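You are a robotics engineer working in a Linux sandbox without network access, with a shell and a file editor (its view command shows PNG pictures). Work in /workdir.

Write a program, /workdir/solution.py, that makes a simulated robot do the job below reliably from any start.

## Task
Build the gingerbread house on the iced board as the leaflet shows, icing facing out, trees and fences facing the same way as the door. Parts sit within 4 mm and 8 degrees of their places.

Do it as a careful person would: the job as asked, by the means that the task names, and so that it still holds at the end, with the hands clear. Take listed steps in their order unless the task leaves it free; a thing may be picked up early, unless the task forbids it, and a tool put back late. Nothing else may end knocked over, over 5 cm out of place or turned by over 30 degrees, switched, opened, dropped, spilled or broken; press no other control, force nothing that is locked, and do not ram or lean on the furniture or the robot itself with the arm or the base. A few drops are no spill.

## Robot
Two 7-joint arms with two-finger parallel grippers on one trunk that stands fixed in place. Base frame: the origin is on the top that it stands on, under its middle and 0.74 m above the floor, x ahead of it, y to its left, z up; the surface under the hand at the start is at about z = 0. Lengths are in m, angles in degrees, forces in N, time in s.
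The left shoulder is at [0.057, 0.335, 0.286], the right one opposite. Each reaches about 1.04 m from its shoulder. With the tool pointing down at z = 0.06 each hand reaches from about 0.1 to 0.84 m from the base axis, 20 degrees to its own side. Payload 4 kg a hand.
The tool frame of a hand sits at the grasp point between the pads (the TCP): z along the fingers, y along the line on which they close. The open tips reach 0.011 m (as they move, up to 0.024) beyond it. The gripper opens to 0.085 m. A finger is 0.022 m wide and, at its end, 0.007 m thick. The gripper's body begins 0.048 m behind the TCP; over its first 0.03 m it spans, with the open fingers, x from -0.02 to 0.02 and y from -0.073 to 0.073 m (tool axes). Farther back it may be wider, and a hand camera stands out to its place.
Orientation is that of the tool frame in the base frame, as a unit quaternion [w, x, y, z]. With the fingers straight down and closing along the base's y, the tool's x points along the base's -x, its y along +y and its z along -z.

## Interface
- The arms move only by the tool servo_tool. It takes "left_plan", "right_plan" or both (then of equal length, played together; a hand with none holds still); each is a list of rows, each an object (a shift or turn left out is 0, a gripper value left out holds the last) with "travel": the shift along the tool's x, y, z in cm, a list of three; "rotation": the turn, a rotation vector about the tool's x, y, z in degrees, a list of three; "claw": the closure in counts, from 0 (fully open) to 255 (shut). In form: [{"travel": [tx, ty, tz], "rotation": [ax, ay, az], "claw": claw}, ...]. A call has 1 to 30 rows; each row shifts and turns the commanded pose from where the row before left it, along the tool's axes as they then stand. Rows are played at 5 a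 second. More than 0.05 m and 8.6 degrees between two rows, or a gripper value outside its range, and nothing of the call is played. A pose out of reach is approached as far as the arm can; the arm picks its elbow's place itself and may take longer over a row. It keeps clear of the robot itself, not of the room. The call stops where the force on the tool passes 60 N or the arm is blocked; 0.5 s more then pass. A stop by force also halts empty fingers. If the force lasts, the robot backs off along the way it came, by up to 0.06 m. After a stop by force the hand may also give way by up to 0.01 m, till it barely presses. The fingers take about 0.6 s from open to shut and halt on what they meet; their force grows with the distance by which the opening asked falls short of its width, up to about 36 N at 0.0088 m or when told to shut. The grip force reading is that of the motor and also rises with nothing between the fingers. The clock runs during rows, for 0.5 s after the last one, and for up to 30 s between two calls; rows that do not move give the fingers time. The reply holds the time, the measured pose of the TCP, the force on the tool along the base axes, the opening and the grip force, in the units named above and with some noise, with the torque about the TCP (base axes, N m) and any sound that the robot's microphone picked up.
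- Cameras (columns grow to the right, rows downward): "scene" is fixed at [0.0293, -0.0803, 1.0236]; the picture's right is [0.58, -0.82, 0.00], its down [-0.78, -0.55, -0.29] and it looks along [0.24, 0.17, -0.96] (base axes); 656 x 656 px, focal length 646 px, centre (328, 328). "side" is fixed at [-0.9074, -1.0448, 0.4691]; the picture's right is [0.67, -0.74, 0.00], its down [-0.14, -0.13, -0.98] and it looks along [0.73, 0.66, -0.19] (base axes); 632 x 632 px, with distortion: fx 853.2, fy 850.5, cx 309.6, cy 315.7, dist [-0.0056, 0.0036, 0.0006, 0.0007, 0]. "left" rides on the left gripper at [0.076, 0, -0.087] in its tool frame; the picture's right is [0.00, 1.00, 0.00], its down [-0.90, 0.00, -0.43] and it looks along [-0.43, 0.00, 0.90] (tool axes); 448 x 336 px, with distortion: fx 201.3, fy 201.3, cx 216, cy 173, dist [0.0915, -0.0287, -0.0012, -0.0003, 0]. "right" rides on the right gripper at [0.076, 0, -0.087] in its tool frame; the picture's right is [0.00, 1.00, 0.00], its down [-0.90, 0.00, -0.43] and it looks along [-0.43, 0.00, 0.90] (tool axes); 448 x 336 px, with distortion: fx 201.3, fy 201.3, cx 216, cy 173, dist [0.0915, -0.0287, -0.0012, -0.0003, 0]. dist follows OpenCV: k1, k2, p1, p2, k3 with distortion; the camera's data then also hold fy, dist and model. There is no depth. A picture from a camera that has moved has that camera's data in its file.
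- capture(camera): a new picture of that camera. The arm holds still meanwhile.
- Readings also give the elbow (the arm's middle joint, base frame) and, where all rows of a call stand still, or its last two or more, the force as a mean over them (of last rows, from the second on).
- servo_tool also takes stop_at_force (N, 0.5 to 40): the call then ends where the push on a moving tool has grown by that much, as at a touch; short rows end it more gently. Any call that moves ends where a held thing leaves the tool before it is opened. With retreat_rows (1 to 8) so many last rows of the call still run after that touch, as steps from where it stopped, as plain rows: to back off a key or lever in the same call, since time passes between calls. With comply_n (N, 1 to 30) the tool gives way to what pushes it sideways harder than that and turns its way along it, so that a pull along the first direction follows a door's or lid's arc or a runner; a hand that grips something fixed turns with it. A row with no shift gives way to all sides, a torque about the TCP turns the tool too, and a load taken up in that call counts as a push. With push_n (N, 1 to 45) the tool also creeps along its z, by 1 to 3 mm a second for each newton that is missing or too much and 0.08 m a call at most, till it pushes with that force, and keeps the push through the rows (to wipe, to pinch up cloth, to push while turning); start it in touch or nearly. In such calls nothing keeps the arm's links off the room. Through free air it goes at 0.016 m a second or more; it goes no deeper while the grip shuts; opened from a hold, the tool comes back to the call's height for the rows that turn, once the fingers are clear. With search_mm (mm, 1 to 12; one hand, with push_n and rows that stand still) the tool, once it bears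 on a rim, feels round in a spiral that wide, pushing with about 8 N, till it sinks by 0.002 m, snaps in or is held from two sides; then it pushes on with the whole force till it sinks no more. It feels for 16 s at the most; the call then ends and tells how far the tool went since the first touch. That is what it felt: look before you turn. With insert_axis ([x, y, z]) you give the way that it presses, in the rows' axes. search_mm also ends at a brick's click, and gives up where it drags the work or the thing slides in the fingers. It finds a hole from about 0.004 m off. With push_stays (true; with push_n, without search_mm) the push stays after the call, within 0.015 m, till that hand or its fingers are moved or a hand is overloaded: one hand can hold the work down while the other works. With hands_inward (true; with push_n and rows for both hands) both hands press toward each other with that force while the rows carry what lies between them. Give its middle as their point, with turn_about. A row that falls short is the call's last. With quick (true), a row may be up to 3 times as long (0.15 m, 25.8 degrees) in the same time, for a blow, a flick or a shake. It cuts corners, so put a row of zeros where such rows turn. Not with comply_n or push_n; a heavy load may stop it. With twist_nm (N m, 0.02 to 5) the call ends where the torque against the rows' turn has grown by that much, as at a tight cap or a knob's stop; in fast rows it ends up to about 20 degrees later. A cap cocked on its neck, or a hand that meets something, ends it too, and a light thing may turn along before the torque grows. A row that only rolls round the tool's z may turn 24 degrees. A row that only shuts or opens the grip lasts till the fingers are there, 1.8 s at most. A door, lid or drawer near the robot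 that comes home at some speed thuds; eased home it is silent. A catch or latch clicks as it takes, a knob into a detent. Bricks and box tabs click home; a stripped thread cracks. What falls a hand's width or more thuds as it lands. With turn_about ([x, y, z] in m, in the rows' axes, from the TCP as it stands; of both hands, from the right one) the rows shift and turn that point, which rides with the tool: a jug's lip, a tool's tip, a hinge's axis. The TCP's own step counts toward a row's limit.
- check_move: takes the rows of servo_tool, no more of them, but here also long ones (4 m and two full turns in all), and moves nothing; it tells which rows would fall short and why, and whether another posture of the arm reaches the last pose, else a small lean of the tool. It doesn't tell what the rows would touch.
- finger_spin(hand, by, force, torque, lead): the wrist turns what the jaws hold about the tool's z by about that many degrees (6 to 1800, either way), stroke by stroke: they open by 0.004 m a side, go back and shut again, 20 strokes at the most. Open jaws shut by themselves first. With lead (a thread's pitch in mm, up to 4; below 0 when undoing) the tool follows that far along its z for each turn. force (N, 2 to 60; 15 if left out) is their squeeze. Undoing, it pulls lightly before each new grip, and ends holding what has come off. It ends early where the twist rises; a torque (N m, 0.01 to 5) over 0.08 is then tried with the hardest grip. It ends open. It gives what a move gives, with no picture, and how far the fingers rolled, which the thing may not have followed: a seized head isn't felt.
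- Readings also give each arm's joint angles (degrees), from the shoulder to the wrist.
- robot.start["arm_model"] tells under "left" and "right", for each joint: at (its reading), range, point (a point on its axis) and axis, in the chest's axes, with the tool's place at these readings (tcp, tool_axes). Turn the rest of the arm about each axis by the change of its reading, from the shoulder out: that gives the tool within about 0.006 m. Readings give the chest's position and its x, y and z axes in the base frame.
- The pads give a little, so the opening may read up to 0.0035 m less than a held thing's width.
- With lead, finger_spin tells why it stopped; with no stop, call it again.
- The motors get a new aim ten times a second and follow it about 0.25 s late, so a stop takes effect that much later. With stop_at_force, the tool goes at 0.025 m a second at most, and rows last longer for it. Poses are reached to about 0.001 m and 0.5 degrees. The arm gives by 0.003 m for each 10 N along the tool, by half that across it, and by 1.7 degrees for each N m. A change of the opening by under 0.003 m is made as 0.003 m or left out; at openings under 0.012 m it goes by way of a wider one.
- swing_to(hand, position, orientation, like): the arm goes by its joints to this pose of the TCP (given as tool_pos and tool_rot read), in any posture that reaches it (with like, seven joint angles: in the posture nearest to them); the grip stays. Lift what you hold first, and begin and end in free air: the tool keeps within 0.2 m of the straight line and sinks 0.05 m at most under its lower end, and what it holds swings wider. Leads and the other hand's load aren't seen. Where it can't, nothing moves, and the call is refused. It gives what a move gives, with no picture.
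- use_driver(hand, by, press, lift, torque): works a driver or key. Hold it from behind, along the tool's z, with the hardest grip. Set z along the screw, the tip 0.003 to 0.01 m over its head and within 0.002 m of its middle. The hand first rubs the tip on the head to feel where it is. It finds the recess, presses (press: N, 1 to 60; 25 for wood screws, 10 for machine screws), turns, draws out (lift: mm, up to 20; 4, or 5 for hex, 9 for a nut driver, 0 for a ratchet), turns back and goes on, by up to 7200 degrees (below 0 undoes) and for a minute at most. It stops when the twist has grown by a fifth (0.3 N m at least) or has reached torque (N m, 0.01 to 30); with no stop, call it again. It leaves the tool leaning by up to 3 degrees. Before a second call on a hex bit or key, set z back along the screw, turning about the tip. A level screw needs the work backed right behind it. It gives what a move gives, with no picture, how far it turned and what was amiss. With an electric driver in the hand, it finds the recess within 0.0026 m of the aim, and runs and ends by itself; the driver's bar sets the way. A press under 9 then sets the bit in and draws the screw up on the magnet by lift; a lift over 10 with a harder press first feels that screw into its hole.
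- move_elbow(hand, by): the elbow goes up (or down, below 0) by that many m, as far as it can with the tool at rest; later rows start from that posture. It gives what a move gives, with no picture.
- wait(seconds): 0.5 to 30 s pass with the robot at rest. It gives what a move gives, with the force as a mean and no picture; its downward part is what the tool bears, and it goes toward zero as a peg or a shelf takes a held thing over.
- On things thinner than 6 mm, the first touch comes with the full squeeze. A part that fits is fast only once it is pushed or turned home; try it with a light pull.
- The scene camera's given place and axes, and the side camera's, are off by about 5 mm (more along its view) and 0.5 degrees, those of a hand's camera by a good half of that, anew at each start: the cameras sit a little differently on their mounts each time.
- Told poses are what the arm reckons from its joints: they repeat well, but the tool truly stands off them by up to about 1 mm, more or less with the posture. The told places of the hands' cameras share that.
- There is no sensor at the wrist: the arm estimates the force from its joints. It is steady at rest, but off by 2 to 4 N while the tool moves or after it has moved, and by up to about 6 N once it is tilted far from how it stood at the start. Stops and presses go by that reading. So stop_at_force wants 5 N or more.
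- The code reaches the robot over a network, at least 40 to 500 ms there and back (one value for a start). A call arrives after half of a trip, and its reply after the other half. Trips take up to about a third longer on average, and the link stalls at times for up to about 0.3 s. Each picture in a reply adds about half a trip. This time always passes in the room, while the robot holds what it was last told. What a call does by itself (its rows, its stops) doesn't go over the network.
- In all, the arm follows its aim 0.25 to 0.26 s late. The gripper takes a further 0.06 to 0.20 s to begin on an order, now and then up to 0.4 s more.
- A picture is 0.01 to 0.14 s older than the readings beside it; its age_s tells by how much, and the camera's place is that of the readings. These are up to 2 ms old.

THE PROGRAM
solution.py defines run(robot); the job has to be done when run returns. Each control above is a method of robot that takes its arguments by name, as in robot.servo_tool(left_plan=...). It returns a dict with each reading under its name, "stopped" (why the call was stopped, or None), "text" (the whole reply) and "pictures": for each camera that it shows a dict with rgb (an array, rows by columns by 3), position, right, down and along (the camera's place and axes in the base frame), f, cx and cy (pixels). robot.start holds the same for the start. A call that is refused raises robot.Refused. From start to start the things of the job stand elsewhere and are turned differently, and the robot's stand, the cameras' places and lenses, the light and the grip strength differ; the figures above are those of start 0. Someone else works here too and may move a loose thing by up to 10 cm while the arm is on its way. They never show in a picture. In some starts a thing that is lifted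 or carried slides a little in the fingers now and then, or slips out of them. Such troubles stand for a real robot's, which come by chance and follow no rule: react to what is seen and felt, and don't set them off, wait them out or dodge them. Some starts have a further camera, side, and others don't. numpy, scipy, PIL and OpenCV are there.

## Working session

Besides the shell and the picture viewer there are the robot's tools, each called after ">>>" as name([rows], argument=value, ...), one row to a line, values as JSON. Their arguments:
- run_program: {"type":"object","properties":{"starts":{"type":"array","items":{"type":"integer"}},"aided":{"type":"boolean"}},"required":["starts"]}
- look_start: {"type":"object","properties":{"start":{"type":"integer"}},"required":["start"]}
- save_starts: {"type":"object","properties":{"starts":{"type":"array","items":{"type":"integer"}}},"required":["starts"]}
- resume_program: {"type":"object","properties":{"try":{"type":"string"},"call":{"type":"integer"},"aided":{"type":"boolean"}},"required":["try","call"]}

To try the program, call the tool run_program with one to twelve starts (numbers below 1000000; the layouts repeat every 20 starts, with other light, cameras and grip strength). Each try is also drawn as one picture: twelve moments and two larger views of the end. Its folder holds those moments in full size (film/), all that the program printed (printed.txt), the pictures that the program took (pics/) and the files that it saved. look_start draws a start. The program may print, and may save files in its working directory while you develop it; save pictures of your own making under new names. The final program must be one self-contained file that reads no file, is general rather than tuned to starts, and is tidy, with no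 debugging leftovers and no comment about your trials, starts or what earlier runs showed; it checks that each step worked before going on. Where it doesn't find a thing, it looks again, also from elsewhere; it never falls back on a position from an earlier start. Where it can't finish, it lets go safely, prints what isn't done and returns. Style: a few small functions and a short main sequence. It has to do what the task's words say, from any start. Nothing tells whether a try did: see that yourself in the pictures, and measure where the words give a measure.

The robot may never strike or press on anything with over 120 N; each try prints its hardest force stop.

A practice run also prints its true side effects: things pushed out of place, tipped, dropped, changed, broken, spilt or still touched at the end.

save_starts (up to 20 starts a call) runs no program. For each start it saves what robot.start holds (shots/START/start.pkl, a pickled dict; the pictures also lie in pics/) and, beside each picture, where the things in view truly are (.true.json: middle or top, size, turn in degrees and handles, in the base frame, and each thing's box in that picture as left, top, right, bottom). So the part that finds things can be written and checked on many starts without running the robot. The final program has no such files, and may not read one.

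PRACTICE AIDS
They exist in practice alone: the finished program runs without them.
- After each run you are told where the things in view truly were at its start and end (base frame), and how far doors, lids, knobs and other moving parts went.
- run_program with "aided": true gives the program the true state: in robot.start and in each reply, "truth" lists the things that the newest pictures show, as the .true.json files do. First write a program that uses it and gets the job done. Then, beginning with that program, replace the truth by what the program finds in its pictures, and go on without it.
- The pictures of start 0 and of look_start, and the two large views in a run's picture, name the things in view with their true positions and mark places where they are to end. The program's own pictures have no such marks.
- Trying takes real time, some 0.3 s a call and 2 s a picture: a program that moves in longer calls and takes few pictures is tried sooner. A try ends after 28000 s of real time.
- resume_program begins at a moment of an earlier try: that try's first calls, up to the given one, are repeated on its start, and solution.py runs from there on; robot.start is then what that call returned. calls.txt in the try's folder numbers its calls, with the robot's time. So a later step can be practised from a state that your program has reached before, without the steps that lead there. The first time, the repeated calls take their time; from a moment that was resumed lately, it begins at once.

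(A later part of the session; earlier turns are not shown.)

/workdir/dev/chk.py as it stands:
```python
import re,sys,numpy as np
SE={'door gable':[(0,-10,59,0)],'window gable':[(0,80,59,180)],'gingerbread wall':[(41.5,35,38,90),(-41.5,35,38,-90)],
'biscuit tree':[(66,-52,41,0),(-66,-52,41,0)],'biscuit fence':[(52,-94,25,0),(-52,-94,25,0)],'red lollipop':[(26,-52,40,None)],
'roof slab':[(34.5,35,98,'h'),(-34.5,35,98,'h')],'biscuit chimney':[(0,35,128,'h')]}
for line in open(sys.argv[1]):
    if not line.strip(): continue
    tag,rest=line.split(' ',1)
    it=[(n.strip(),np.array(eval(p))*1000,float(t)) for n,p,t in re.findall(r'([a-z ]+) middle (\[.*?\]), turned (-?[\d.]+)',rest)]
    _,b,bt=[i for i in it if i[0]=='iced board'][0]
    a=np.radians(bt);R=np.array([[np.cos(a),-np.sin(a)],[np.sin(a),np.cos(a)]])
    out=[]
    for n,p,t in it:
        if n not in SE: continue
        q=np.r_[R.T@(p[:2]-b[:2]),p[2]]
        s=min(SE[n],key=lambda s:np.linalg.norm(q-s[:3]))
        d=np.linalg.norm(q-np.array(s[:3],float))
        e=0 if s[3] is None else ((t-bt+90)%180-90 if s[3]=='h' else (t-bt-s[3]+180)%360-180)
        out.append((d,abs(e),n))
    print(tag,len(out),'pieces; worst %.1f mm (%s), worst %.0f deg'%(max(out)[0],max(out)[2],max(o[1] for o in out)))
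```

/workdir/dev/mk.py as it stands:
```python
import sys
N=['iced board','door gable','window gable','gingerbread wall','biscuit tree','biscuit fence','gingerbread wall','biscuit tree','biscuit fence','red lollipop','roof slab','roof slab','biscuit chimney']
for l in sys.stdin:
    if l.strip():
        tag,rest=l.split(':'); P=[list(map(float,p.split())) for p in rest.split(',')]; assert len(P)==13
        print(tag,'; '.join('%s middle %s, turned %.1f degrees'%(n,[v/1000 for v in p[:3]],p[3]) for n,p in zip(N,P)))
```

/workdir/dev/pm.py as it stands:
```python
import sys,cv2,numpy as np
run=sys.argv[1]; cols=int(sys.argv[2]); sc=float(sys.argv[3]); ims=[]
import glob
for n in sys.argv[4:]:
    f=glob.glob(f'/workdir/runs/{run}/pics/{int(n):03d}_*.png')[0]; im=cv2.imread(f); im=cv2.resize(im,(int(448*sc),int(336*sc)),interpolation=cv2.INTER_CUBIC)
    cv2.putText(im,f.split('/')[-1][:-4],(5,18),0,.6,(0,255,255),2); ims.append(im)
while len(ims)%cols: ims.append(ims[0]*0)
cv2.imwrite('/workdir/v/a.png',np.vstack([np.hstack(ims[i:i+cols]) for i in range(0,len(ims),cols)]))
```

```bash
cd /workdir/dev; cmp ../solution.py final_v5.py && echo same; python mk.py > ends/071.txt <<'E'
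160: 346 9 9 -92.5, 336 9 59 -93, 427 5 59 87, 380 -34 38 -3, 298 77 41 -92, 255 66 25 -92, 384 49 38 178, 291 -55 41 -93, 250 -38 25 -92, 293 -14 40 58, 380 -27 98 -93, 383 41 98 87, 381 7 128 -93
162: 228 -131 9 -97, 219 -129 59 -97, 308 -141 59 83, 258 -177 38 -7, 185 -59 41 -97, 142 -67 25 -97, 269 -94 38 173, 168 -190 41 -97, 128 -170 25 -97, 173 -150 40 44, 261 -170 98 82, 269 -101 98 -98, 265 -136 128 82
164: 391 -35 9 -85, 381 -36 59 -85, 471 -28 59 95, 430 -73 38 5, 334 26 41 -85, 293 9 25 -85, 422 10 38 -175, 346 -105 41 -85, 302 -95 25 -85, 342 -66 40 69, 430 -66 98 -85, 422 2 98 95, 427 -32 128 95
166: 400 -19 9 -88, 390 -19 59 -88, 480 -17 59 92, 437 -59 38 2, 346 45 41 -88, 305 30 25 -88, 434 23 38 -178, 350 -87 41 -88, 308 -74 25 -88, 349 -47 40 63, 437 -53 98 91, 434 16 98 -89, 437 -18 128 91
168: 362 -119 9 -89, 352 -119 59 -89, 442 -117 59 91, 398 -160 38 1, 308 -54 41 -88, 267 -69 25 -89, 395 -77 38 -179, 311 -187 41 -89, 269 -173 25 -89, 311 -146 40 76, 398 -153 98 91, 396 -84 98 91, 396 -118 128 91
173: 333 -31 9 -85, 323 -31 59 -85, 413 -24 59 95, 372 -69 38 5, 276 30 41 -85, 235 13 25 -85, 365 14 38 -175, 287 -101 41 -85, 244 -90 25 -85, 284 -61 40 52, 372 -62 98 -85, 366 7 98 -85, 369 -28 128 95
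175: 336 -80 9 -85, 326 -81 59 -85, 416 -73 59 95, 376 -118 38 5, 278 -20 41 -84, 238 -37 25 -84, 367 -35 38 -175, 291 -151 41 -84, 247 -140 25 -84, 287 -111 40 131, 375 -111 98 95, 368 -43 98 -85, 372 -77 128 95
177: 361 -39 9 90, 371 -40 59 90, 281 -38 59 -91, 326 3 38 180, 412 -106 41 89, 454 -93 25 89, 326 -81 38 0, 414 26 41 90, 455 11 25 89, 413 -13 40 -134, 326 -5 98 -91, 326 -73 98 89, 325 -39 128 89
E
sed -i 's/turned -92.5 degrees/turned -92.0 degrees/' ends/071.txt; python chk.py ends/071.txt
```

```text
same
160 12 pieces; worst 2.1 mm (biscuit fence), worst 1 deg
162 12 pieces; worst 2.5 mm (roof slab), worst 1 deg
164 12 pieces; worst 1.2 mm (roof slab), worst 0 deg
166 12 pieces; worst 2.0 mm (biscuit chimney), worst 1 deg
168 12 pieces; worst 1.3 mm (gingerbread wall), worst 1 deg
173 12 pieces; worst 1.3 mm (roof slab), worst 0 deg
175 12 pieces; worst 1.5 mm (gingerbread wall), worst 1 deg
177 12 pieces; worst 2.2 mm (biscuit fence), worst 1 deg
```

>>> run_program(starts=[161,163,165,167,169,170,171,172])

```text
start 161: the program ran to its end; ended at 2160 s after 983 calls; force stops 0; side effects: none; picture: runs/072_start161/film.png
truly, at the start (base frame, m): iced board middle [0.239, -0.138, 0.009], turned -88.0 degrees; door gable middle [0.371, 0.052, 0.059], turned -94.0 degrees; window gable middle [0.381, 0.192, 0.059], turned -94.0 degrees; gingerbread wall middle [0.321, 0.196, 0.038], turned -94.0 degrees; biscuit tree middle [0.289, -0.318, 0.041], turned -85.0 degrees; biscuit fence middle [0.232, -0.352, 0.025], turned -85.0 degrees; gingerbread wall middle [0.311, 0.056, 0.038], turned -94.0 degrees; biscuit tree middle [0.296, -0.394, 0.041], turned -85.0 degrees; biscuit fence middle [0.241, -0.451, 0.025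], turned -85.0 degrees; red lollipop middle [0.393, -0.328, 0.008], turned -68.0 degrees; roof slab middle [0.056, 0.182, 0.012], turned -15.0 degrees; roof slab middle [0.184, 0.031, 0.012], turned -77.0 degrees; biscuit chimney middle [0.404, -0.4, 0.019], turned -86.0 degrees; gingerbread leaflet middle [0.529, -0.13, 0.133], turned -90.0 degrees; chilled dough log middle [0.315, -0.55, 0.04], turned -90.0 degrees; biscuit rack middle [0.267, -0.399, 0.009], turned -85.0 degrees
truly, at the end (base frame, m): iced board middle [0.239, -0.138, 0.009], turned -88.0 degrees; door gable middle [0.229, -0.138, 0.059], turned -89.0 degrees; window gable middle [0.319, -0.136, 0.059], turned 91.0 degrees; biscuit tree middle [0.185, -0.074, 0.041], turned -88.0 degrees; biscuit fence middle [0.232, -0.352, 0.025], turned -85.0 degrees; gingerbread wall middle [0.273, -0.095, 0.038], turned -178.0 degrees; biscuit tree middle [0.188, -0.205, 0.041], turned -88.0 degrees; biscuit fence middle [0.241, -0.451, 0.025], turned -85.0 degrees; red lollipop middle [0.181, -0.166, 0.026], turned 75.0 degrees; roof slab middle [0.276, -0.171, 0.098], turned 91.0 degrees; roof slab middle [0.272, -0.102, 0.098], turned -89.0 degrees; biscuit chimney middle [0.274, -0.137, 0.128], turned -89.0 degrees; piston rod middle [0.175, -0.64, 0.05], turned -90.0 degrees; star disc middle [0.175, -0.568, 0.033], turned -90.0 degrees; clear barrel middle [0.315, -0.64, 0.05], turned -90.0 degrees; parts holder middle [0.175, -0.6, 0.016], turned -90.0 degrees
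lollipop: the lollipop is not to be seen where it should be
lollipop: no hand can take the lollipop
lollipop: no hand can take the lollipop
lollipop: no hand can take the lollipop
lollipop: no hand can take the lollipop
lollipop: no lollipop is to be found
Not done: lollipop, left fence, right fence

start 163: the program ran to its end; ended at 1264 s after 663 calls; force stops 0; side effects: none; picture: runs/072_start163/film.png
truly, at the start (base frame, m): iced board middle [0.357, -0.027, 0.009], turned -92.0 degrees; door gable middle [0.468, 0.205, 0.059], turned -95.0 degrees; window gable middle [0.48, 0.344, 0.059], turned -95.0 degrees; gingerbread wall middle [0.42, 0.35, 0.038], turned -95.0 degrees; biscuit tree middle [0.415, -0.182, 0.041], turned -90.0 degrees; biscuit fence middle [0.355, -0.21, 0.025], turned -90.0 degrees; gingerbread wall middle [0.409, 0.21, 0.038], turned -95.0 degrees; biscuit tree middle [0.415, -0.258, 0.041], turned -90.0 degrees; biscuit fence middle [0.355, -0.31, 0.025], turned -90.0 degrees; red lollipop middle [0.542, -0.375, 0.008], turned -109.0 degrees; roof slab middle [0.24, 0.293, 0.012], turned 66.0 degrees; roof slab middle [0.265, 0.158, 0.012], turned -57.0 degrees; biscuit chimney middle [0.23, -0.242, 0.019], turned -150.0 degrees; biscuit rack middle [0.385, -0.26, 0.009], turned -90.0 degrees; gingerbread leaflet middle [0.629, -0.03, 0.133], turned -90.0 degrees; biscuit rack middle [0.444, 0.277, 0.009], turned -95.0 degrees
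truly, at the end (base frame, m): iced board middle [0.357, -0.028, 0.009], turned -92.0 degrees; door gable middle [0.347, -0.027, 0.059], turned -92.0 degrees; window gable middle [0.437, -0.031, 0.059], turned 88.0 degrees; gingerbread wall middle [0.39, -0.071, 0.038], turned -2.0 degrees; biscuit tree middle [0.308, 0.04, 0.041], turned -92.0 degrees; biscuit fence middle [0.265, 0.029, 0.025], turned -92.0 degrees; gingerbread wall middle [0.393, 0.013, 0.038], turned 178.0 degrees; biscuit tree middle [0.302, -0.091, 0.041], turned -92.0 degrees; biscuit fence middle [0.261, -0.075, 0.025], turned -92.0 degrees; red lollipop middle [0.303, -0.052, 0.04], turned 59.0 degrees; roof slab middle [0.391, -0.063, 0.098], turned 87.0 degrees; roof slab middle [0.393, 0.005, 0.098], turned -93.0 degrees; biscuit chimney middle [0.392, -0.029, 0.128], turned -93.0 degrees; piston rod middle [0.275, -0.54, 0.05], turned -90.0 degrees; star disc middle [0.275, -0.468, 0.033], turned -90.0 degrees; parts holder middle [0.275, -0.5, 0.016], turned -90.0 degrees
The house is built.

start 165: the program ran to its end; ended at 1601 s after 802 calls; force stops 0; side effects: none; picture: runs/072_start165/film.png
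truly, at the start (base frame, m): iced board middle [0.365, -0.03, 0.009], turned -90.0 degrees; door gable middle [0.462, 0.175, 0.059], turned -92.0 degrees; window gable middle [0.467, 0.315, 0.059], turned -92.0 degrees; gingerbread wall middle [0.407, 0.317, 0.038], turned -92.0 degrees; biscuit tree middle [0.34, -0.177, 0.041], turned -59.0 degrees; biscuit fence middle [0.303, -0.232, 0.025], turned -59.0 degrees; gingerbread wall middle [0.402, 0.177, 0.038], turned -92.0 degrees; biscuit tree middle [0.379, -0.242, 0.041], turned -59.0 degrees; biscuit fence middle [0.355, -0.318, 0.025], turned -59.0 degrees; red lollipop middle [0.488, -0.24, 0.008], turned -14.0 degrees; roof slab middle [0.142, 0.198, 0.012], turned 145.0 degrees; roof slab middle [0.284, 0.14, 0.012], turned -91.0 degrees; biscuit chimney middle [0.196, -0.148, 0.019], turned -137.0 degrees; biscuit rack middle [0.435, 0.246, 0.009], turned -92.0 degrees; biscuit rack middle [0.354, -0.26, 0.009], turned -59.0 degrees; gingerbread leaflet middle [0.629, -0.03, 0.133], turned -90.0 degrees
truly, at the end (base frame, m): iced board middle [0.365, -0.03, 0.009], turned -90.0 degrees; door gable middle [0.355, -0.03, 0.059], turned -90.0 degrees; window gable middle [0.445, -0.03, 0.059], turned 90.0 degrees; gingerbread wall middle [0.4, -0.072, 0.038], turned 0.0 degrees; biscuit tree middle [0.313, 0.036, 0.041], turned -90.0 degrees; biscuit fence middle [0.271, 0.023, 0.025], turned -90.0 degrees; gingerbread wall middle [0.399, 0.012, 0.038], turned 180.0 degrees; biscuit tree middle [0.313, -0.095, 0.041], turned -90.0 degrees; biscuit fence middle [0.271, -0.081, 0.025], turned -90.0 degrees; red lollipop middle [0.313, -0.055, 0.04], turned 75.0 degrees; roof slab middle [0.4,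 -0.064, 0.098], turned -90.0 degrees; roof slab middle [0.401, 0.005, 0.098], turned -90.0 degrees; biscuit chimney middle [0.4, -0.03, 0.128], turned -90.0 degrees; piston rod middle [0.275, -0.54, 0.05], turned -90.0 degrees; star disc middle [0.275, -0.468, 0.033], turned -90.0 degrees; parts holder middle [0.275, -0.5, 0.016], turned -90.0 degrees
The house is built.

start 167: the program ran to its end; ended at 1482 s after 670 calls; force stops 0; side effects: none; picture: runs/072_start167/film.png
truly, at the start (base frame, m): iced board middle [0.35, 0.03, 0.009], turned -88.0 degrees; door gable middle [0.371, 0.221, 0.059], turned -101.0 degrees; window gable middle [0.399, 0.358, 0.059], turned -101.0 degrees; gingerbread wall middle [0.34, 0.37, 0.038], turned -101.0 degrees; biscuit tree middle [0.389, -0.113, 0.041], turned -84.0 degrees; biscuit fence middle [0.332, -0.147, 0.025], turned -84.0 degrees; gingerbread wall middle [0.313, 0.232, 0.038], turned -101.0 degrees; biscuit tree middle [0.397, -0.188, 0.041], turned -84.0 degrees; biscuit fence middle [0.343, -0.247, 0.025], turned -84.0 degrees; red lollipop middle [0.111, -0.09, 0.008], turned 142.0 degrees; roof slab middle [0.198, 0.38, 0.012], turned -83.0 degrees; roof slab middle [0.062, 0.119, 0.012], turned 96.0 degrees; biscuit chimney middle [0.143, -0.237, 0.019], turned -171.0 degrees; gingerbread leaflet middle [0.579, 0.066, 0.133], turned -91.0 degrees; biscuit rack middle [0.356, 0.295, 0.009], turned -101.0 degrees; biscuit rack middle [0.368, -0.194, 0.009], turned -84.0 degrees
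truly, at the end (base frame, m): iced board middle [0.35, 0.029, 0.009], turned -88.0 degrees; door gable middle [0.339, 0.03, 0.059], turned -88.0 degrees; window gable middle [0.43, 0.031, 0.059], turned 91.0 degrees; gingerbread wall middle [0.386, -0.011, 0.038], turned 2.0 degrees; biscuit tree middle [0.296, 0.093, 0.041], turned -88.0 degrees; biscuit fence middle [0.254, 0.079, 0.025], turned -88.0 degrees; gingerbread wall middle [0.384, 0.072, 0.038], turned -178.0 degrees; biscuit tree middle [0.3, -0.038, 0.041], turned -88.0 degrees; biscuit fence middle [0.257, -0.025, 0.025], turned -88.0 degrees; red lollipop middle [0.299, 0.002, 0.04], turned 62.0 degrees; roof slab middle [0.385, -0.004, 0.098], turned 91.0 degrees; roof slab middle [0.384, 0.065, 0.098], turned -89.0 degrees; biscuit chimney middle [0.386, 0.03, 0.128], turned -89.0 degrees; piston rod middle [0.225, -0.49, 0.05], turned -90.0 degrees; press foot middle [0.315, -0.62, 0.013], turned -90.0 degrees; white piston middle [0.225, -0.73, 0.014], turned -90.0 degrees
The house is built.

start 169: the program ran to its end; ended at 1269 s after 790 calls; force stops 0; side effects: none; picture: runs/072_start169/film.png
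truly, at the start (base frame, m): iced board middle [0.387, -0.13, 0.009], turned -91.0 degrees; door gable middle [0.483, 0.085, 0.059], turned -89.0 degrees; window gable middle [0.479, 0.225, 0.059], turned -89.0 degrees; gingerbread wall middle [0.419, 0.224, 0.038], turned -89.0 degrees; biscuit tree middle [0.472, -0.303, 0.041], turned -91.0 degrees; biscuit fence middle [0.412, -0.33, 0.025], turned -91.0 degrees; gingerbread wall middle [0.423, 0.084, 0.038], turned -89.0 degrees; biscuit tree middle [0.472, -0.379, 0.041], turned -91.0 degrees; biscuit fence middle [0.411, -0.43, 0.025], turned -91.0 degrees; red lollipop middle [0.196, -0.16, 0.008], turned -175.0 degrees; roof slab middle [0.183, 0.214, 0.012], turned 135.0 degrees; roof slab middle [0.244, 0.025, 0.012], turned -83.0 degrees; biscuit chimney middle [0.128, -0.181, 0.019], turned 90.0 degrees; biscuit rack middle [0.451, 0.154, 0.009], turned -89.0 degrees; biscuit rack middle [0.441, -0.38, 0.009], turned -91.0 degrees; gingerbread leaflet middle [0.629, -0.13, 0.133], turned -90.0 degrees
truly, at the end (base frame, m): iced board middle [0.387, -0.13, 0.009], turned -90.0 degrees; door gable middle [0.377, -0.13, 0.059], turned -91.0 degrees; window gable middle [0.467, -0.132, 0.059], turned 89.0 degrees; gingerbread wall middle [0.422, -0.172, 0.038], turned 0.0 degrees; biscuit tree middle [0.335, -0.064, 0.041], turned -90.0 degrees; biscuit fence middle [0.293, -0.077, 0.025], turned -90.0 degrees; gingerbread wall middle [0.422, -0.089, 0.038], turned 180.0 degrees; biscuit tree middle [0.335, -0.196, 0.041], turned -91.0 degrees; biscuit fence middle [0.293, -0.181, 0.025], turned -90.0 degrees; red lollipop middle [0.335, -0.156, 0.04], turned 61.0 degrees; roof slab middle [0.422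, -0.165, 0.098], turned -91.0 degrees; roof slab middle [0.423, -0.096, 0.098], turned -91.0 degrees; biscuit chimney middle [0.422, -0.131, 0.128], turned 89.0 degrees; piston rod middle [0.275, -0.64, 0.05], turned -90.0 degrees; star disc middle [0.275, -0.568, 0.033], turned -90.0 degrees; parts holder middle [0.275, -0.6, 0.016], turned -90.0 degrees
The house is built.

start 170: the program ran to its end; ended at 1288 s after 679 calls; force stops 0; side effects: none; picture: runs/072_start170/film.png
truly, at the start (base frame, m): iced board middle [0.404, 0.02, 0.009], turned -90.0 degrees; door gable middle [0.453, 0.206, 0.059], turned -91.0 degrees; window gable middle [0.456, 0.346, 0.059], turned -91.0 degrees; gingerbread wall middle [0.396, 0.347, 0.038], turned -91.0 degrees; biscuit tree middle [0.405, -0.135, 0.041], turned -104.0 degrees; biscuit fence middle [0.34, -0.148, 0.025], turned -104.0 degrees; gingerbread wall middle [0.393, 0.207, 0.038], turned -91.0 degrees; biscuit tree middle [0.386, -0.209, 0.041], turned -104.0 degrees; biscuit fence middle [0.315, -0.245, 0.025], turned -104.0 degrees; red lollipop middle [0.35, -0.358, 0.008], turned -11.0 degrees; roof slab middle [0.226, 0.352, 0.012], turned -136.0 degrees; roof slab middle [0.134, 0.179, 0.012], turned -106.0 degrees; biscuit chimney middle [0.475, -0.339, 0.019], turned 5.0 degrees; chilled dough log middle [0.415, -0.4, 0.04], turned -90.0 degrees; biscuit rack middle [0.424, 0.276, 0.009], turned -91.0 degrees; biscuit rack middle [0.357, -0.204, 0.009], turned -104.0 degrees
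truly, at the end (base frame, m): iced board middle [0.404, 0.02, 0.009], turned -90.0 degrees; door gable middle [0.394, 0.02, 0.059], turned -90.0 degrees; window gable middle [0.484, 0.019, 0.059], turned 90.0 degrees; gingerbread wall middle [0.439, -0.022, 0.038], turned 0.0 degrees; biscuit tree middle [0.351, 0.086, 0.041], turned -90.0 degrees; biscuit fence middle [0.31, 0.072, 0.025], turned -90.0 degrees; gingerbread wall middle [0.439, 0.062, 0.038], turned 180.0 degrees; biscuit tree middle [0.352, -0.046, 0.041], turned -90.0 degrees; biscuit fence middle [0.31, -0.031, 0.025], turned -90.0 degrees; red lollipop middle [0.352, -0.006, 0.04], turned 61.0 degrees; roof slab middle [0.44, -0.015, 0.098], turned -90.0 degrees; roof slab middle [0.439, 0.054, 0.098], turned 89.0 degrees; biscuit chimney middle [0.44, 0.02, 0.128], turned 90.0 degrees; piston rod middle [0.275, -0.49, 0.05], turned -90.0 degrees; white piston middle [0.275, -0.73, 0.014], turned -90.0 degrees; press foot middle [0.365, -0.62, 0.013], turned -90.0 degrees
The house is built.

start 171: the program ran to its end; ended at 1417 s after 704 calls; force stops 0; side effects: none; picture: runs/072_start171/film.png
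truly, at the start (base frame, m): iced board middle [0.335, 0.025, 0.009], turned -94.0 degrees; door gable middle [0.446, 0.223, 0.059], turned -99.0 degrees; window gable middle [0.468, 0.362, 0.059], turned -99.0 degrees; gingerbread wall middle [0.409, 0.371, 0.038], turned -99.0 degrees; biscuit tree middle [0.329, -0.149, 0.041], turned -87.0 degrees; biscuit fence middle [0.271, -0.181, 0.025], turned -87.0 degrees; gingerbread wall middle [0.387, 0.233, 0.038], turned -99.0 degrees; biscuit tree middle [0.333, -0.225, 0.041], turned -87.0 degrees; biscuit fence middle [0.277, -0.281, 0.025], turned -87.0 degrees; red lollipop middle [0.421, -0.211, 0.008], turned -136.0 degrees; roof slab middle [0.26, 0.366, 0.012], turned 78.0 degrees; roof slab middle [0.238, 0.244, 0.012], turned -113.0 degrees; biscuit chimney middle [0.103, -0.048, 0.019], turned -30.0 degrees; gingerbread leaflet middle [0.616, 0.04, 0.133], turned -91.0 degrees; biscuit rack middle [0.304, -0.229, 0.009], turned -87.0 degrees; biscuit rack middle [0.428, 0.297, 0.009], turned -99.0 degrees
truly, at the end (base frame, m): iced board middle [0.335, 0.025, 0.009], turned -94.0 degrees; door gable middle [0.325, 0.025, 0.059], turned -94.0 degrees; window gable middle [0.415, 0.019, 0.059], turned 86.0 degrees; gingerbread wall middle [0.368, -0.019, 0.038], turned -4.0 degrees; biscuit tree middle [0.287, 0.093, 0.041], turned -94.0 degrees; biscuit fence middle [0.244, 0.083, 0.025], turned -94.0 degrees; gingerbread wall middle [0.372, 0.064, 0.038], turned 176.0 degrees; biscuit tree middle [0.279, -0.038, 0.041], turned -94.0 degrees; biscuit fence middle [0.238, -0.021, 0.025], turned -94.0 degrees; red lollipop middle [0.281, 0.002, 0.04], turned 55.0 degrees; roof slab middle [0.367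, -0.012, 0.098], turned -94.0 degrees; roof slab middle [0.373, 0.056, 0.098], turned 86.0 degrees; biscuit chimney middle [0.369, 0.022, 0.128], turned -94.0 degrees; piston rod middle [0.275, -0.49, 0.05], turned -90.0 degrees; white piston middle [0.275, -0.73, 0.014], turned -90.0 degrees; press foot middle [0.365, -0.62, 0.013], turned -90.0 degrees
right roof slab: the roof slab is not where it was
The house is built.

start 172: the program ran to its end; ended at 1419 s after 725 calls; force stops 0; side effects: none; picture: runs/072_start172/film.png
truly, at the start (base frame, m): iced board middle [0.29, 0.116, 0.009], turned -85.0 degrees; door gable middle [0.41, 0.31, 0.059], turned -90.0 degrees; window gable middle [0.41, 0.45, 0.059], turned -90.0 degrees; gingerbread wall middle [0.35, 0.45, 0.038], turned -90.0 degrees; biscuit tree middle [0.295, -0.061, 0.041], turned -100.0 degrees; biscuit fence middle [0.231, -0.079, 0.025], turned -100.0 degrees; gingerbread wall middle [0.35, 0.31, 0.038], turned -90.0 degrees; biscuit tree middle [0.282, -0.136, 0.041], turned -100.0 degrees; biscuit fence middle [0.214, -0.177, 0.025], turned -100.0 degrees; red lollipop middle [0.091, -0.003, 0.008], turned -165.0 degrees; roof slab middle [0.083, 0.474, 0.012], turned 154.0 degrees; roof slab middle [0.251, 0.278, 0.012], turned -85.0 degrees; biscuit chimney middle [0.137, -0.137, 0.019], turned 9.0 degrees; gingerbread leaflet middle [0.553, 0.067, 0.133], turned -90.0 degrees; biscuit rack middle [0.252, -0.133, 0.009], turned -100.0 degrees; biscuit rack middle [0.38, 0.38, 0.009], turned -90.0 degrees
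truly, at the end (base frame, m): iced board middle [0.29, 0.116, 0.009], turned -85.0 degrees; door gable middle [0.28, 0.116, 0.059], turned -85.0 degrees; window gable middle [0.37, 0.123, 0.059], turned 95.0 degrees; gingerbread wall middle [0.328, 0.078, 0.038], turned 5.0 degrees; biscuit tree middle [0.233, 0.176, 0.041], turned -85.0 degrees; biscuit fence middle [0.191, 0.16, 0.025], turned -85.0 degrees; gingerbread wall middle [0.322, 0.161, 0.038], turned -175.0 degrees; biscuit tree middle [0.244, 0.045, 0.041], turned -85.0 degrees; biscuit fence middle [0.201, 0.056, 0.025], turned -85.0 degrees; red lollipop middle [0.241, 0.085, 0.04], turned 73.0 degrees; roof slab middle [0.328, 0.085, 0.098], turned -85.0 degrees; roof slab middle [0.322, 0.153, 0.098], turned -85.0 degrees; biscuit chimney middle [0.325, 0.119, 0.128], turned 95.0 degrees; white piston middle [0.225, -0.63, 0.014], turned -90.0 degrees; press foot middle [0.315, -0.52, 0.013], turned -90.0 degrees; piston rod middle [0.225, -0.39, 0.05], turned -90.0 degrees
lollipop: the fingers missed the lollipop
The house is built.
```

```bash
cd /workdir/dev; python mk.py > ends/072.txt <<'E'
163: 357 -28 9 -92, 347 -27 59 -92, 437 -31 59 88, 390 -71 38 -2, 308 40 41 -92, 265 29 25 -92, 393 13 38 178, 302 -91 41 -92, 261 -75 25 -92, 303 -52 40 59, 391 -63 98 87, 393 5 98 -93, 392 -29 128 -93
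165: 365 -30 9 -90, 355 -30 59 -90, 445 -30 59 90, 400 -72 38 0, 313 36 41 -90, 271 23 25 -90, 399 12 38 180, 313 -95 41 -90, 271 -81 25 -90, 313 -55 40 75, 400 -64 98 -90, 401 5 98 -90, 400 -30 128 -90
167: 350 29 9 -88, 339 30 59 -88, 430 31 59 91, 386 -11 38 2, 296 93 41 -88, 254 79 25 -88, 384 72 38 -178, 300 -38 41 -88, 257 -25 25 -88, 299 2 40 62, 385 -4 98 91, 384 65 98 -89, 386 30 128 -89
169: 387 -130 9 -90, 377 -130 59 -91, 467 -132 59 89, 422 -172 38 0, 335 -64 41 -90, 293 -77 25 -90, 422 -89 38 180, 335 -196 41 -91, 293 -181 25 -90, 335 -156 40 61, 422 -165 98 -91, 423 -96 98 -91, 422 -131 128 89
170: 404 20 9 -90, 394 20 59 -90, 484 19 59 90, 439 -22 38 0, 351 86 41 -90, 310 72 25 -90, 439 62 38 180, 352 -46 41 -90, 310 -31 25 -90, 352 -6 40 61, 440 -15 98 -90, 439 54 98 89, 440 20 128 90
171: 335 25 9 -94, 325 25 59 -94, 415 19 59 86, 368 -19 38 -4, 287 93 41 -94, 244 83 25 -94, 372 64 38 176, 279 -38 41 -94, 238 -21 25 -94, 281 2 40 55, 367 -12 98 -94, 373 56 98 86, 369 22 128 -94
172: 290 116 9 -85, 280 116 59 -85, 370 123 59 95, 328 78 38 5, 233 176 41 -85, 191 160 25 -85, 322 161 38 -175, 244 45 41 -85, 201 56 25 -85, 241 85 40 73, 328 85 98 -85, 322 153 98 -85, 325 119 128 95
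E
python chk.py ends/072.txt; cd ../runs/072_start161; ls pics/*.png | sed 's/pics\///; s/.png//' | awk -F_ '$1>560 && $1<860' | tr '\n' ' '
```

```text
163 12 pieces; worst 1.8 mm (biscuit fence), worst 1 deg
165 12 pieces; worst 1.1 mm (roof slab), worst 0 deg
167 12 pieces; worst 1.7 mm (door gable), worst 1 deg
169 12 pieces; worst 2.0 mm (window gable), worst 1 deg
170 12 pieces; worst 1.1 mm (roof slab), worst 1 deg
171 12 pieces; worst 1.6 mm (biscuit tree), worst 0 deg
172 12 pieces; worst 1.3 mm (biscuit tree), worst 0 deg
569_right 575_right 593_left 599_left 610_left 611_right 613_left 614_right 620_left 621_right 623_left 624_right 630_left 631_right 634_left 635_right 638_left 639_right 647_left 657_left 658_right 660_left 661_right 667_left 668_right 670_left 671_right 677_left 678_right 680_left 681_right 687_left 688_right 690_left 691_right 693_left 694_right 696_left 697_right 703_left 704_right 706_left 707_right 710_left 711_right 713_left 714_right 720_left 721_right 723_left 724_right 726_left 727_right 729_left 730_right 736_left 737_right 739_left 740_right 742_left 743_right 745_left 746_right 752_left 753_right 755_left 756_right 758_left 759_right 761_left 762_right 768_left 769_right 771_left 772_right 774_left 775_right 777_left 778_right 785_left 786_right 788_left 789_right 791_left 792_right 794_left 795_right 801_left 802_right 804_left 805_right 807_left 808_right 810_left 811_right 814_left 815_right 817_left 818_right 821_left 822_right 833_left 835_left 837_left 840_left 842_left 844_left 846_left 850_right 852_right 854_right 856_right 858_right 
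```

View /workdir/runs/072_start161/film.png

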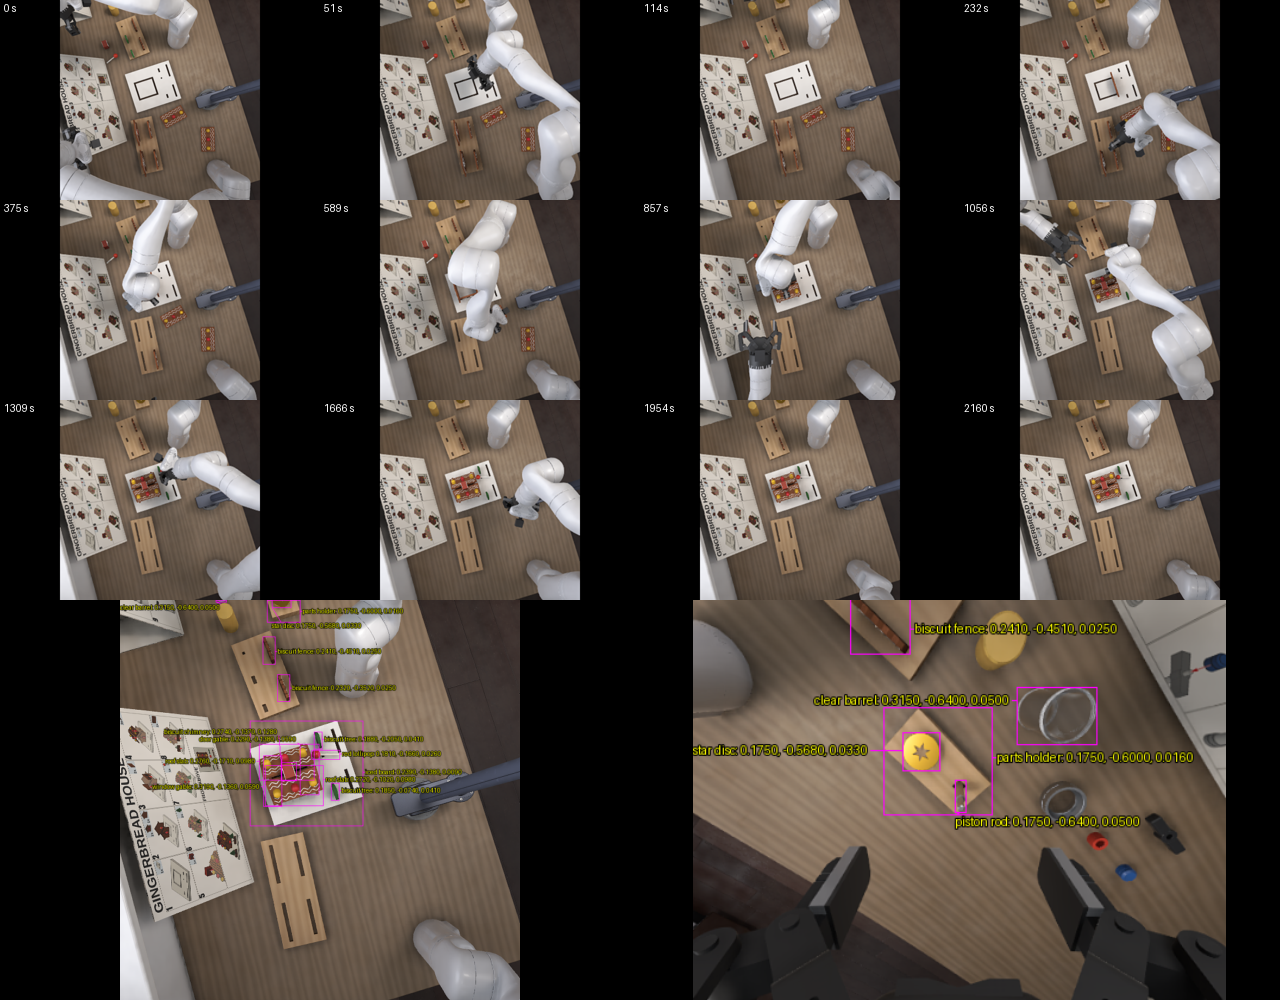

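```bash
cd /workdir/dev; python pm.py 072_start161 4 1 593 599 610 611 613 614 620 621 630 631 634 635 638 639 647 657
```

```text
(no output)
```

View /workdir/v/a.png

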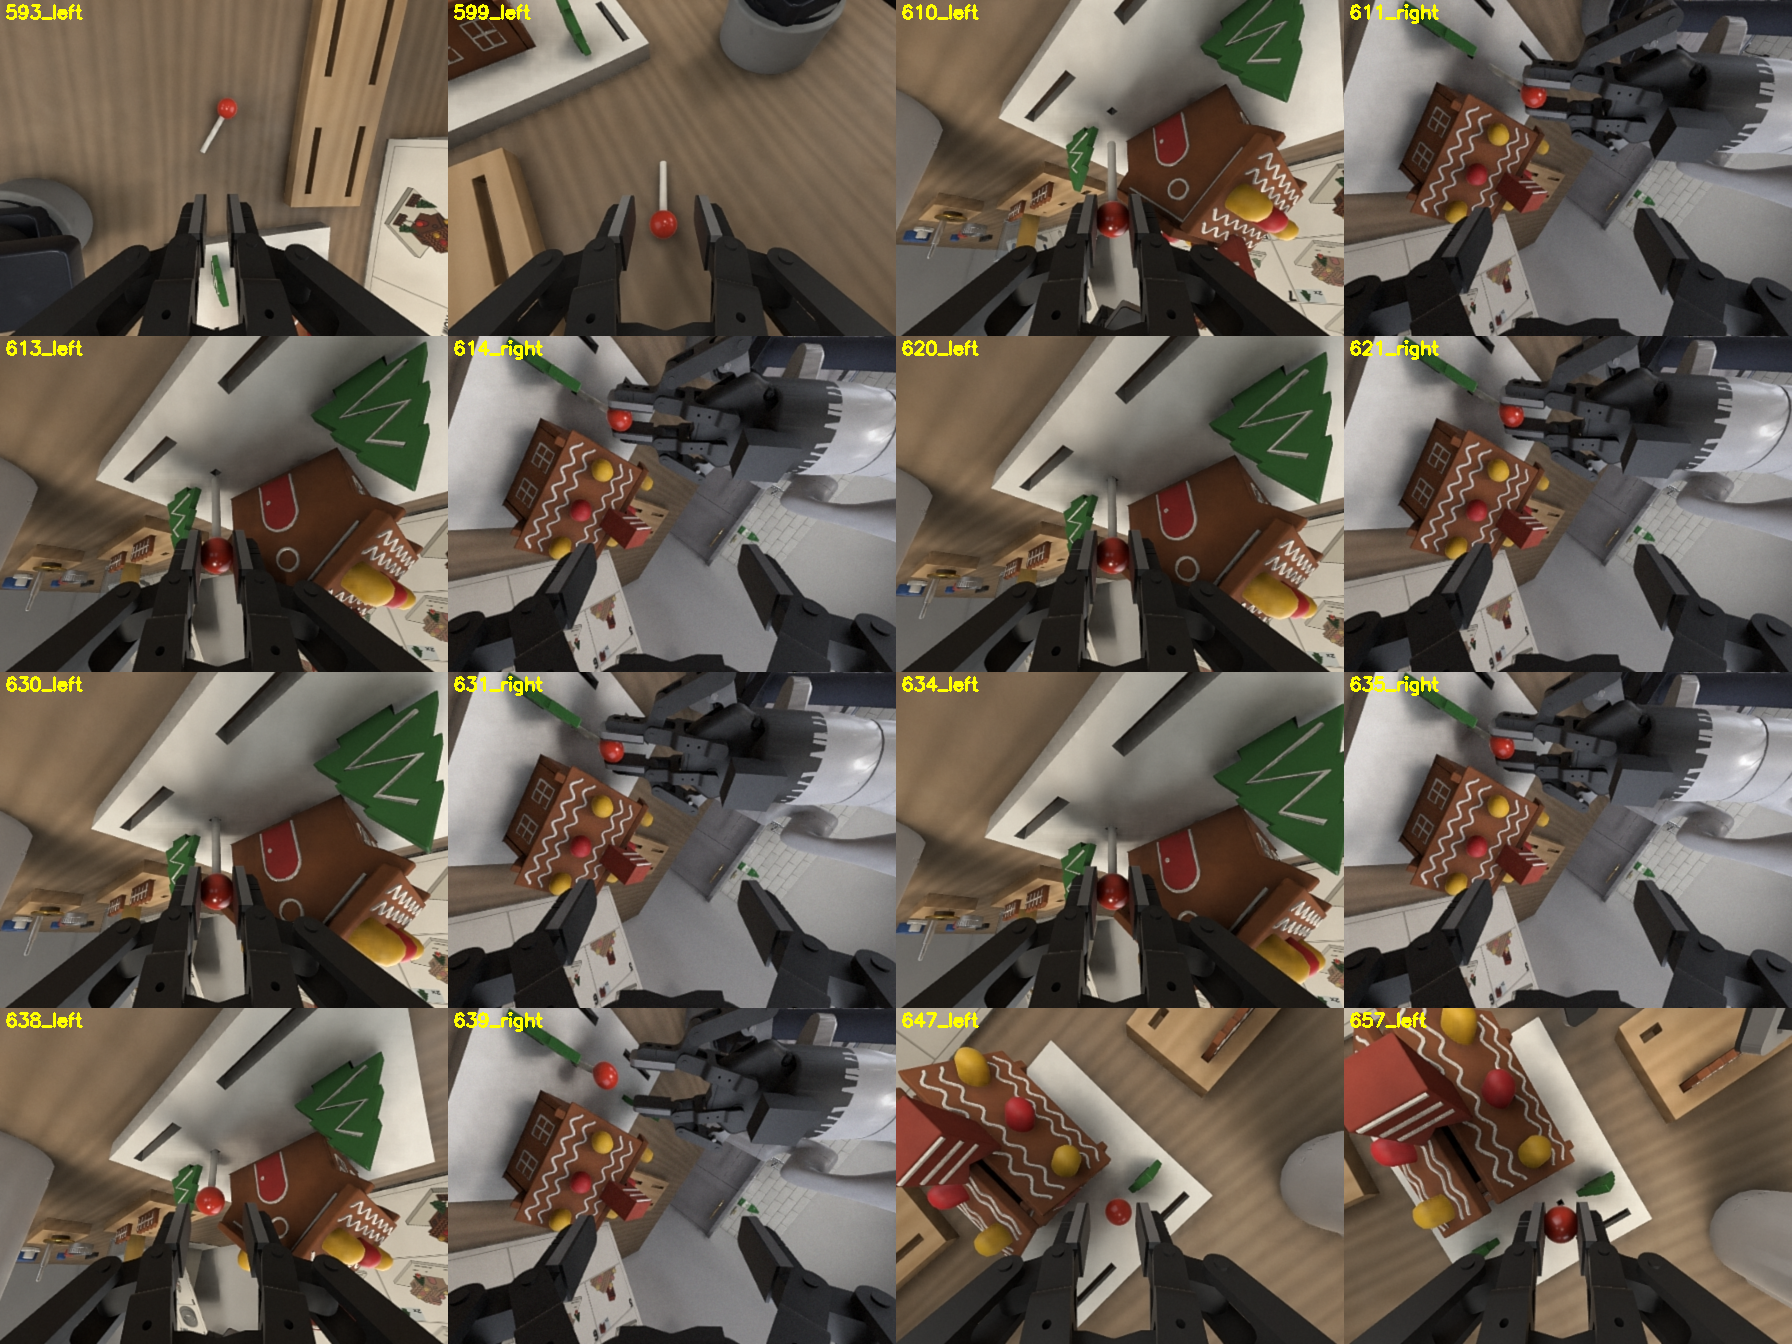

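```bash
cd /workdir/dev; python pm.py 072_start161 4 1 657 658 667 668 690 691 693 694 807 808 814 815 817 818 821 822
```

```text
(no output)
```

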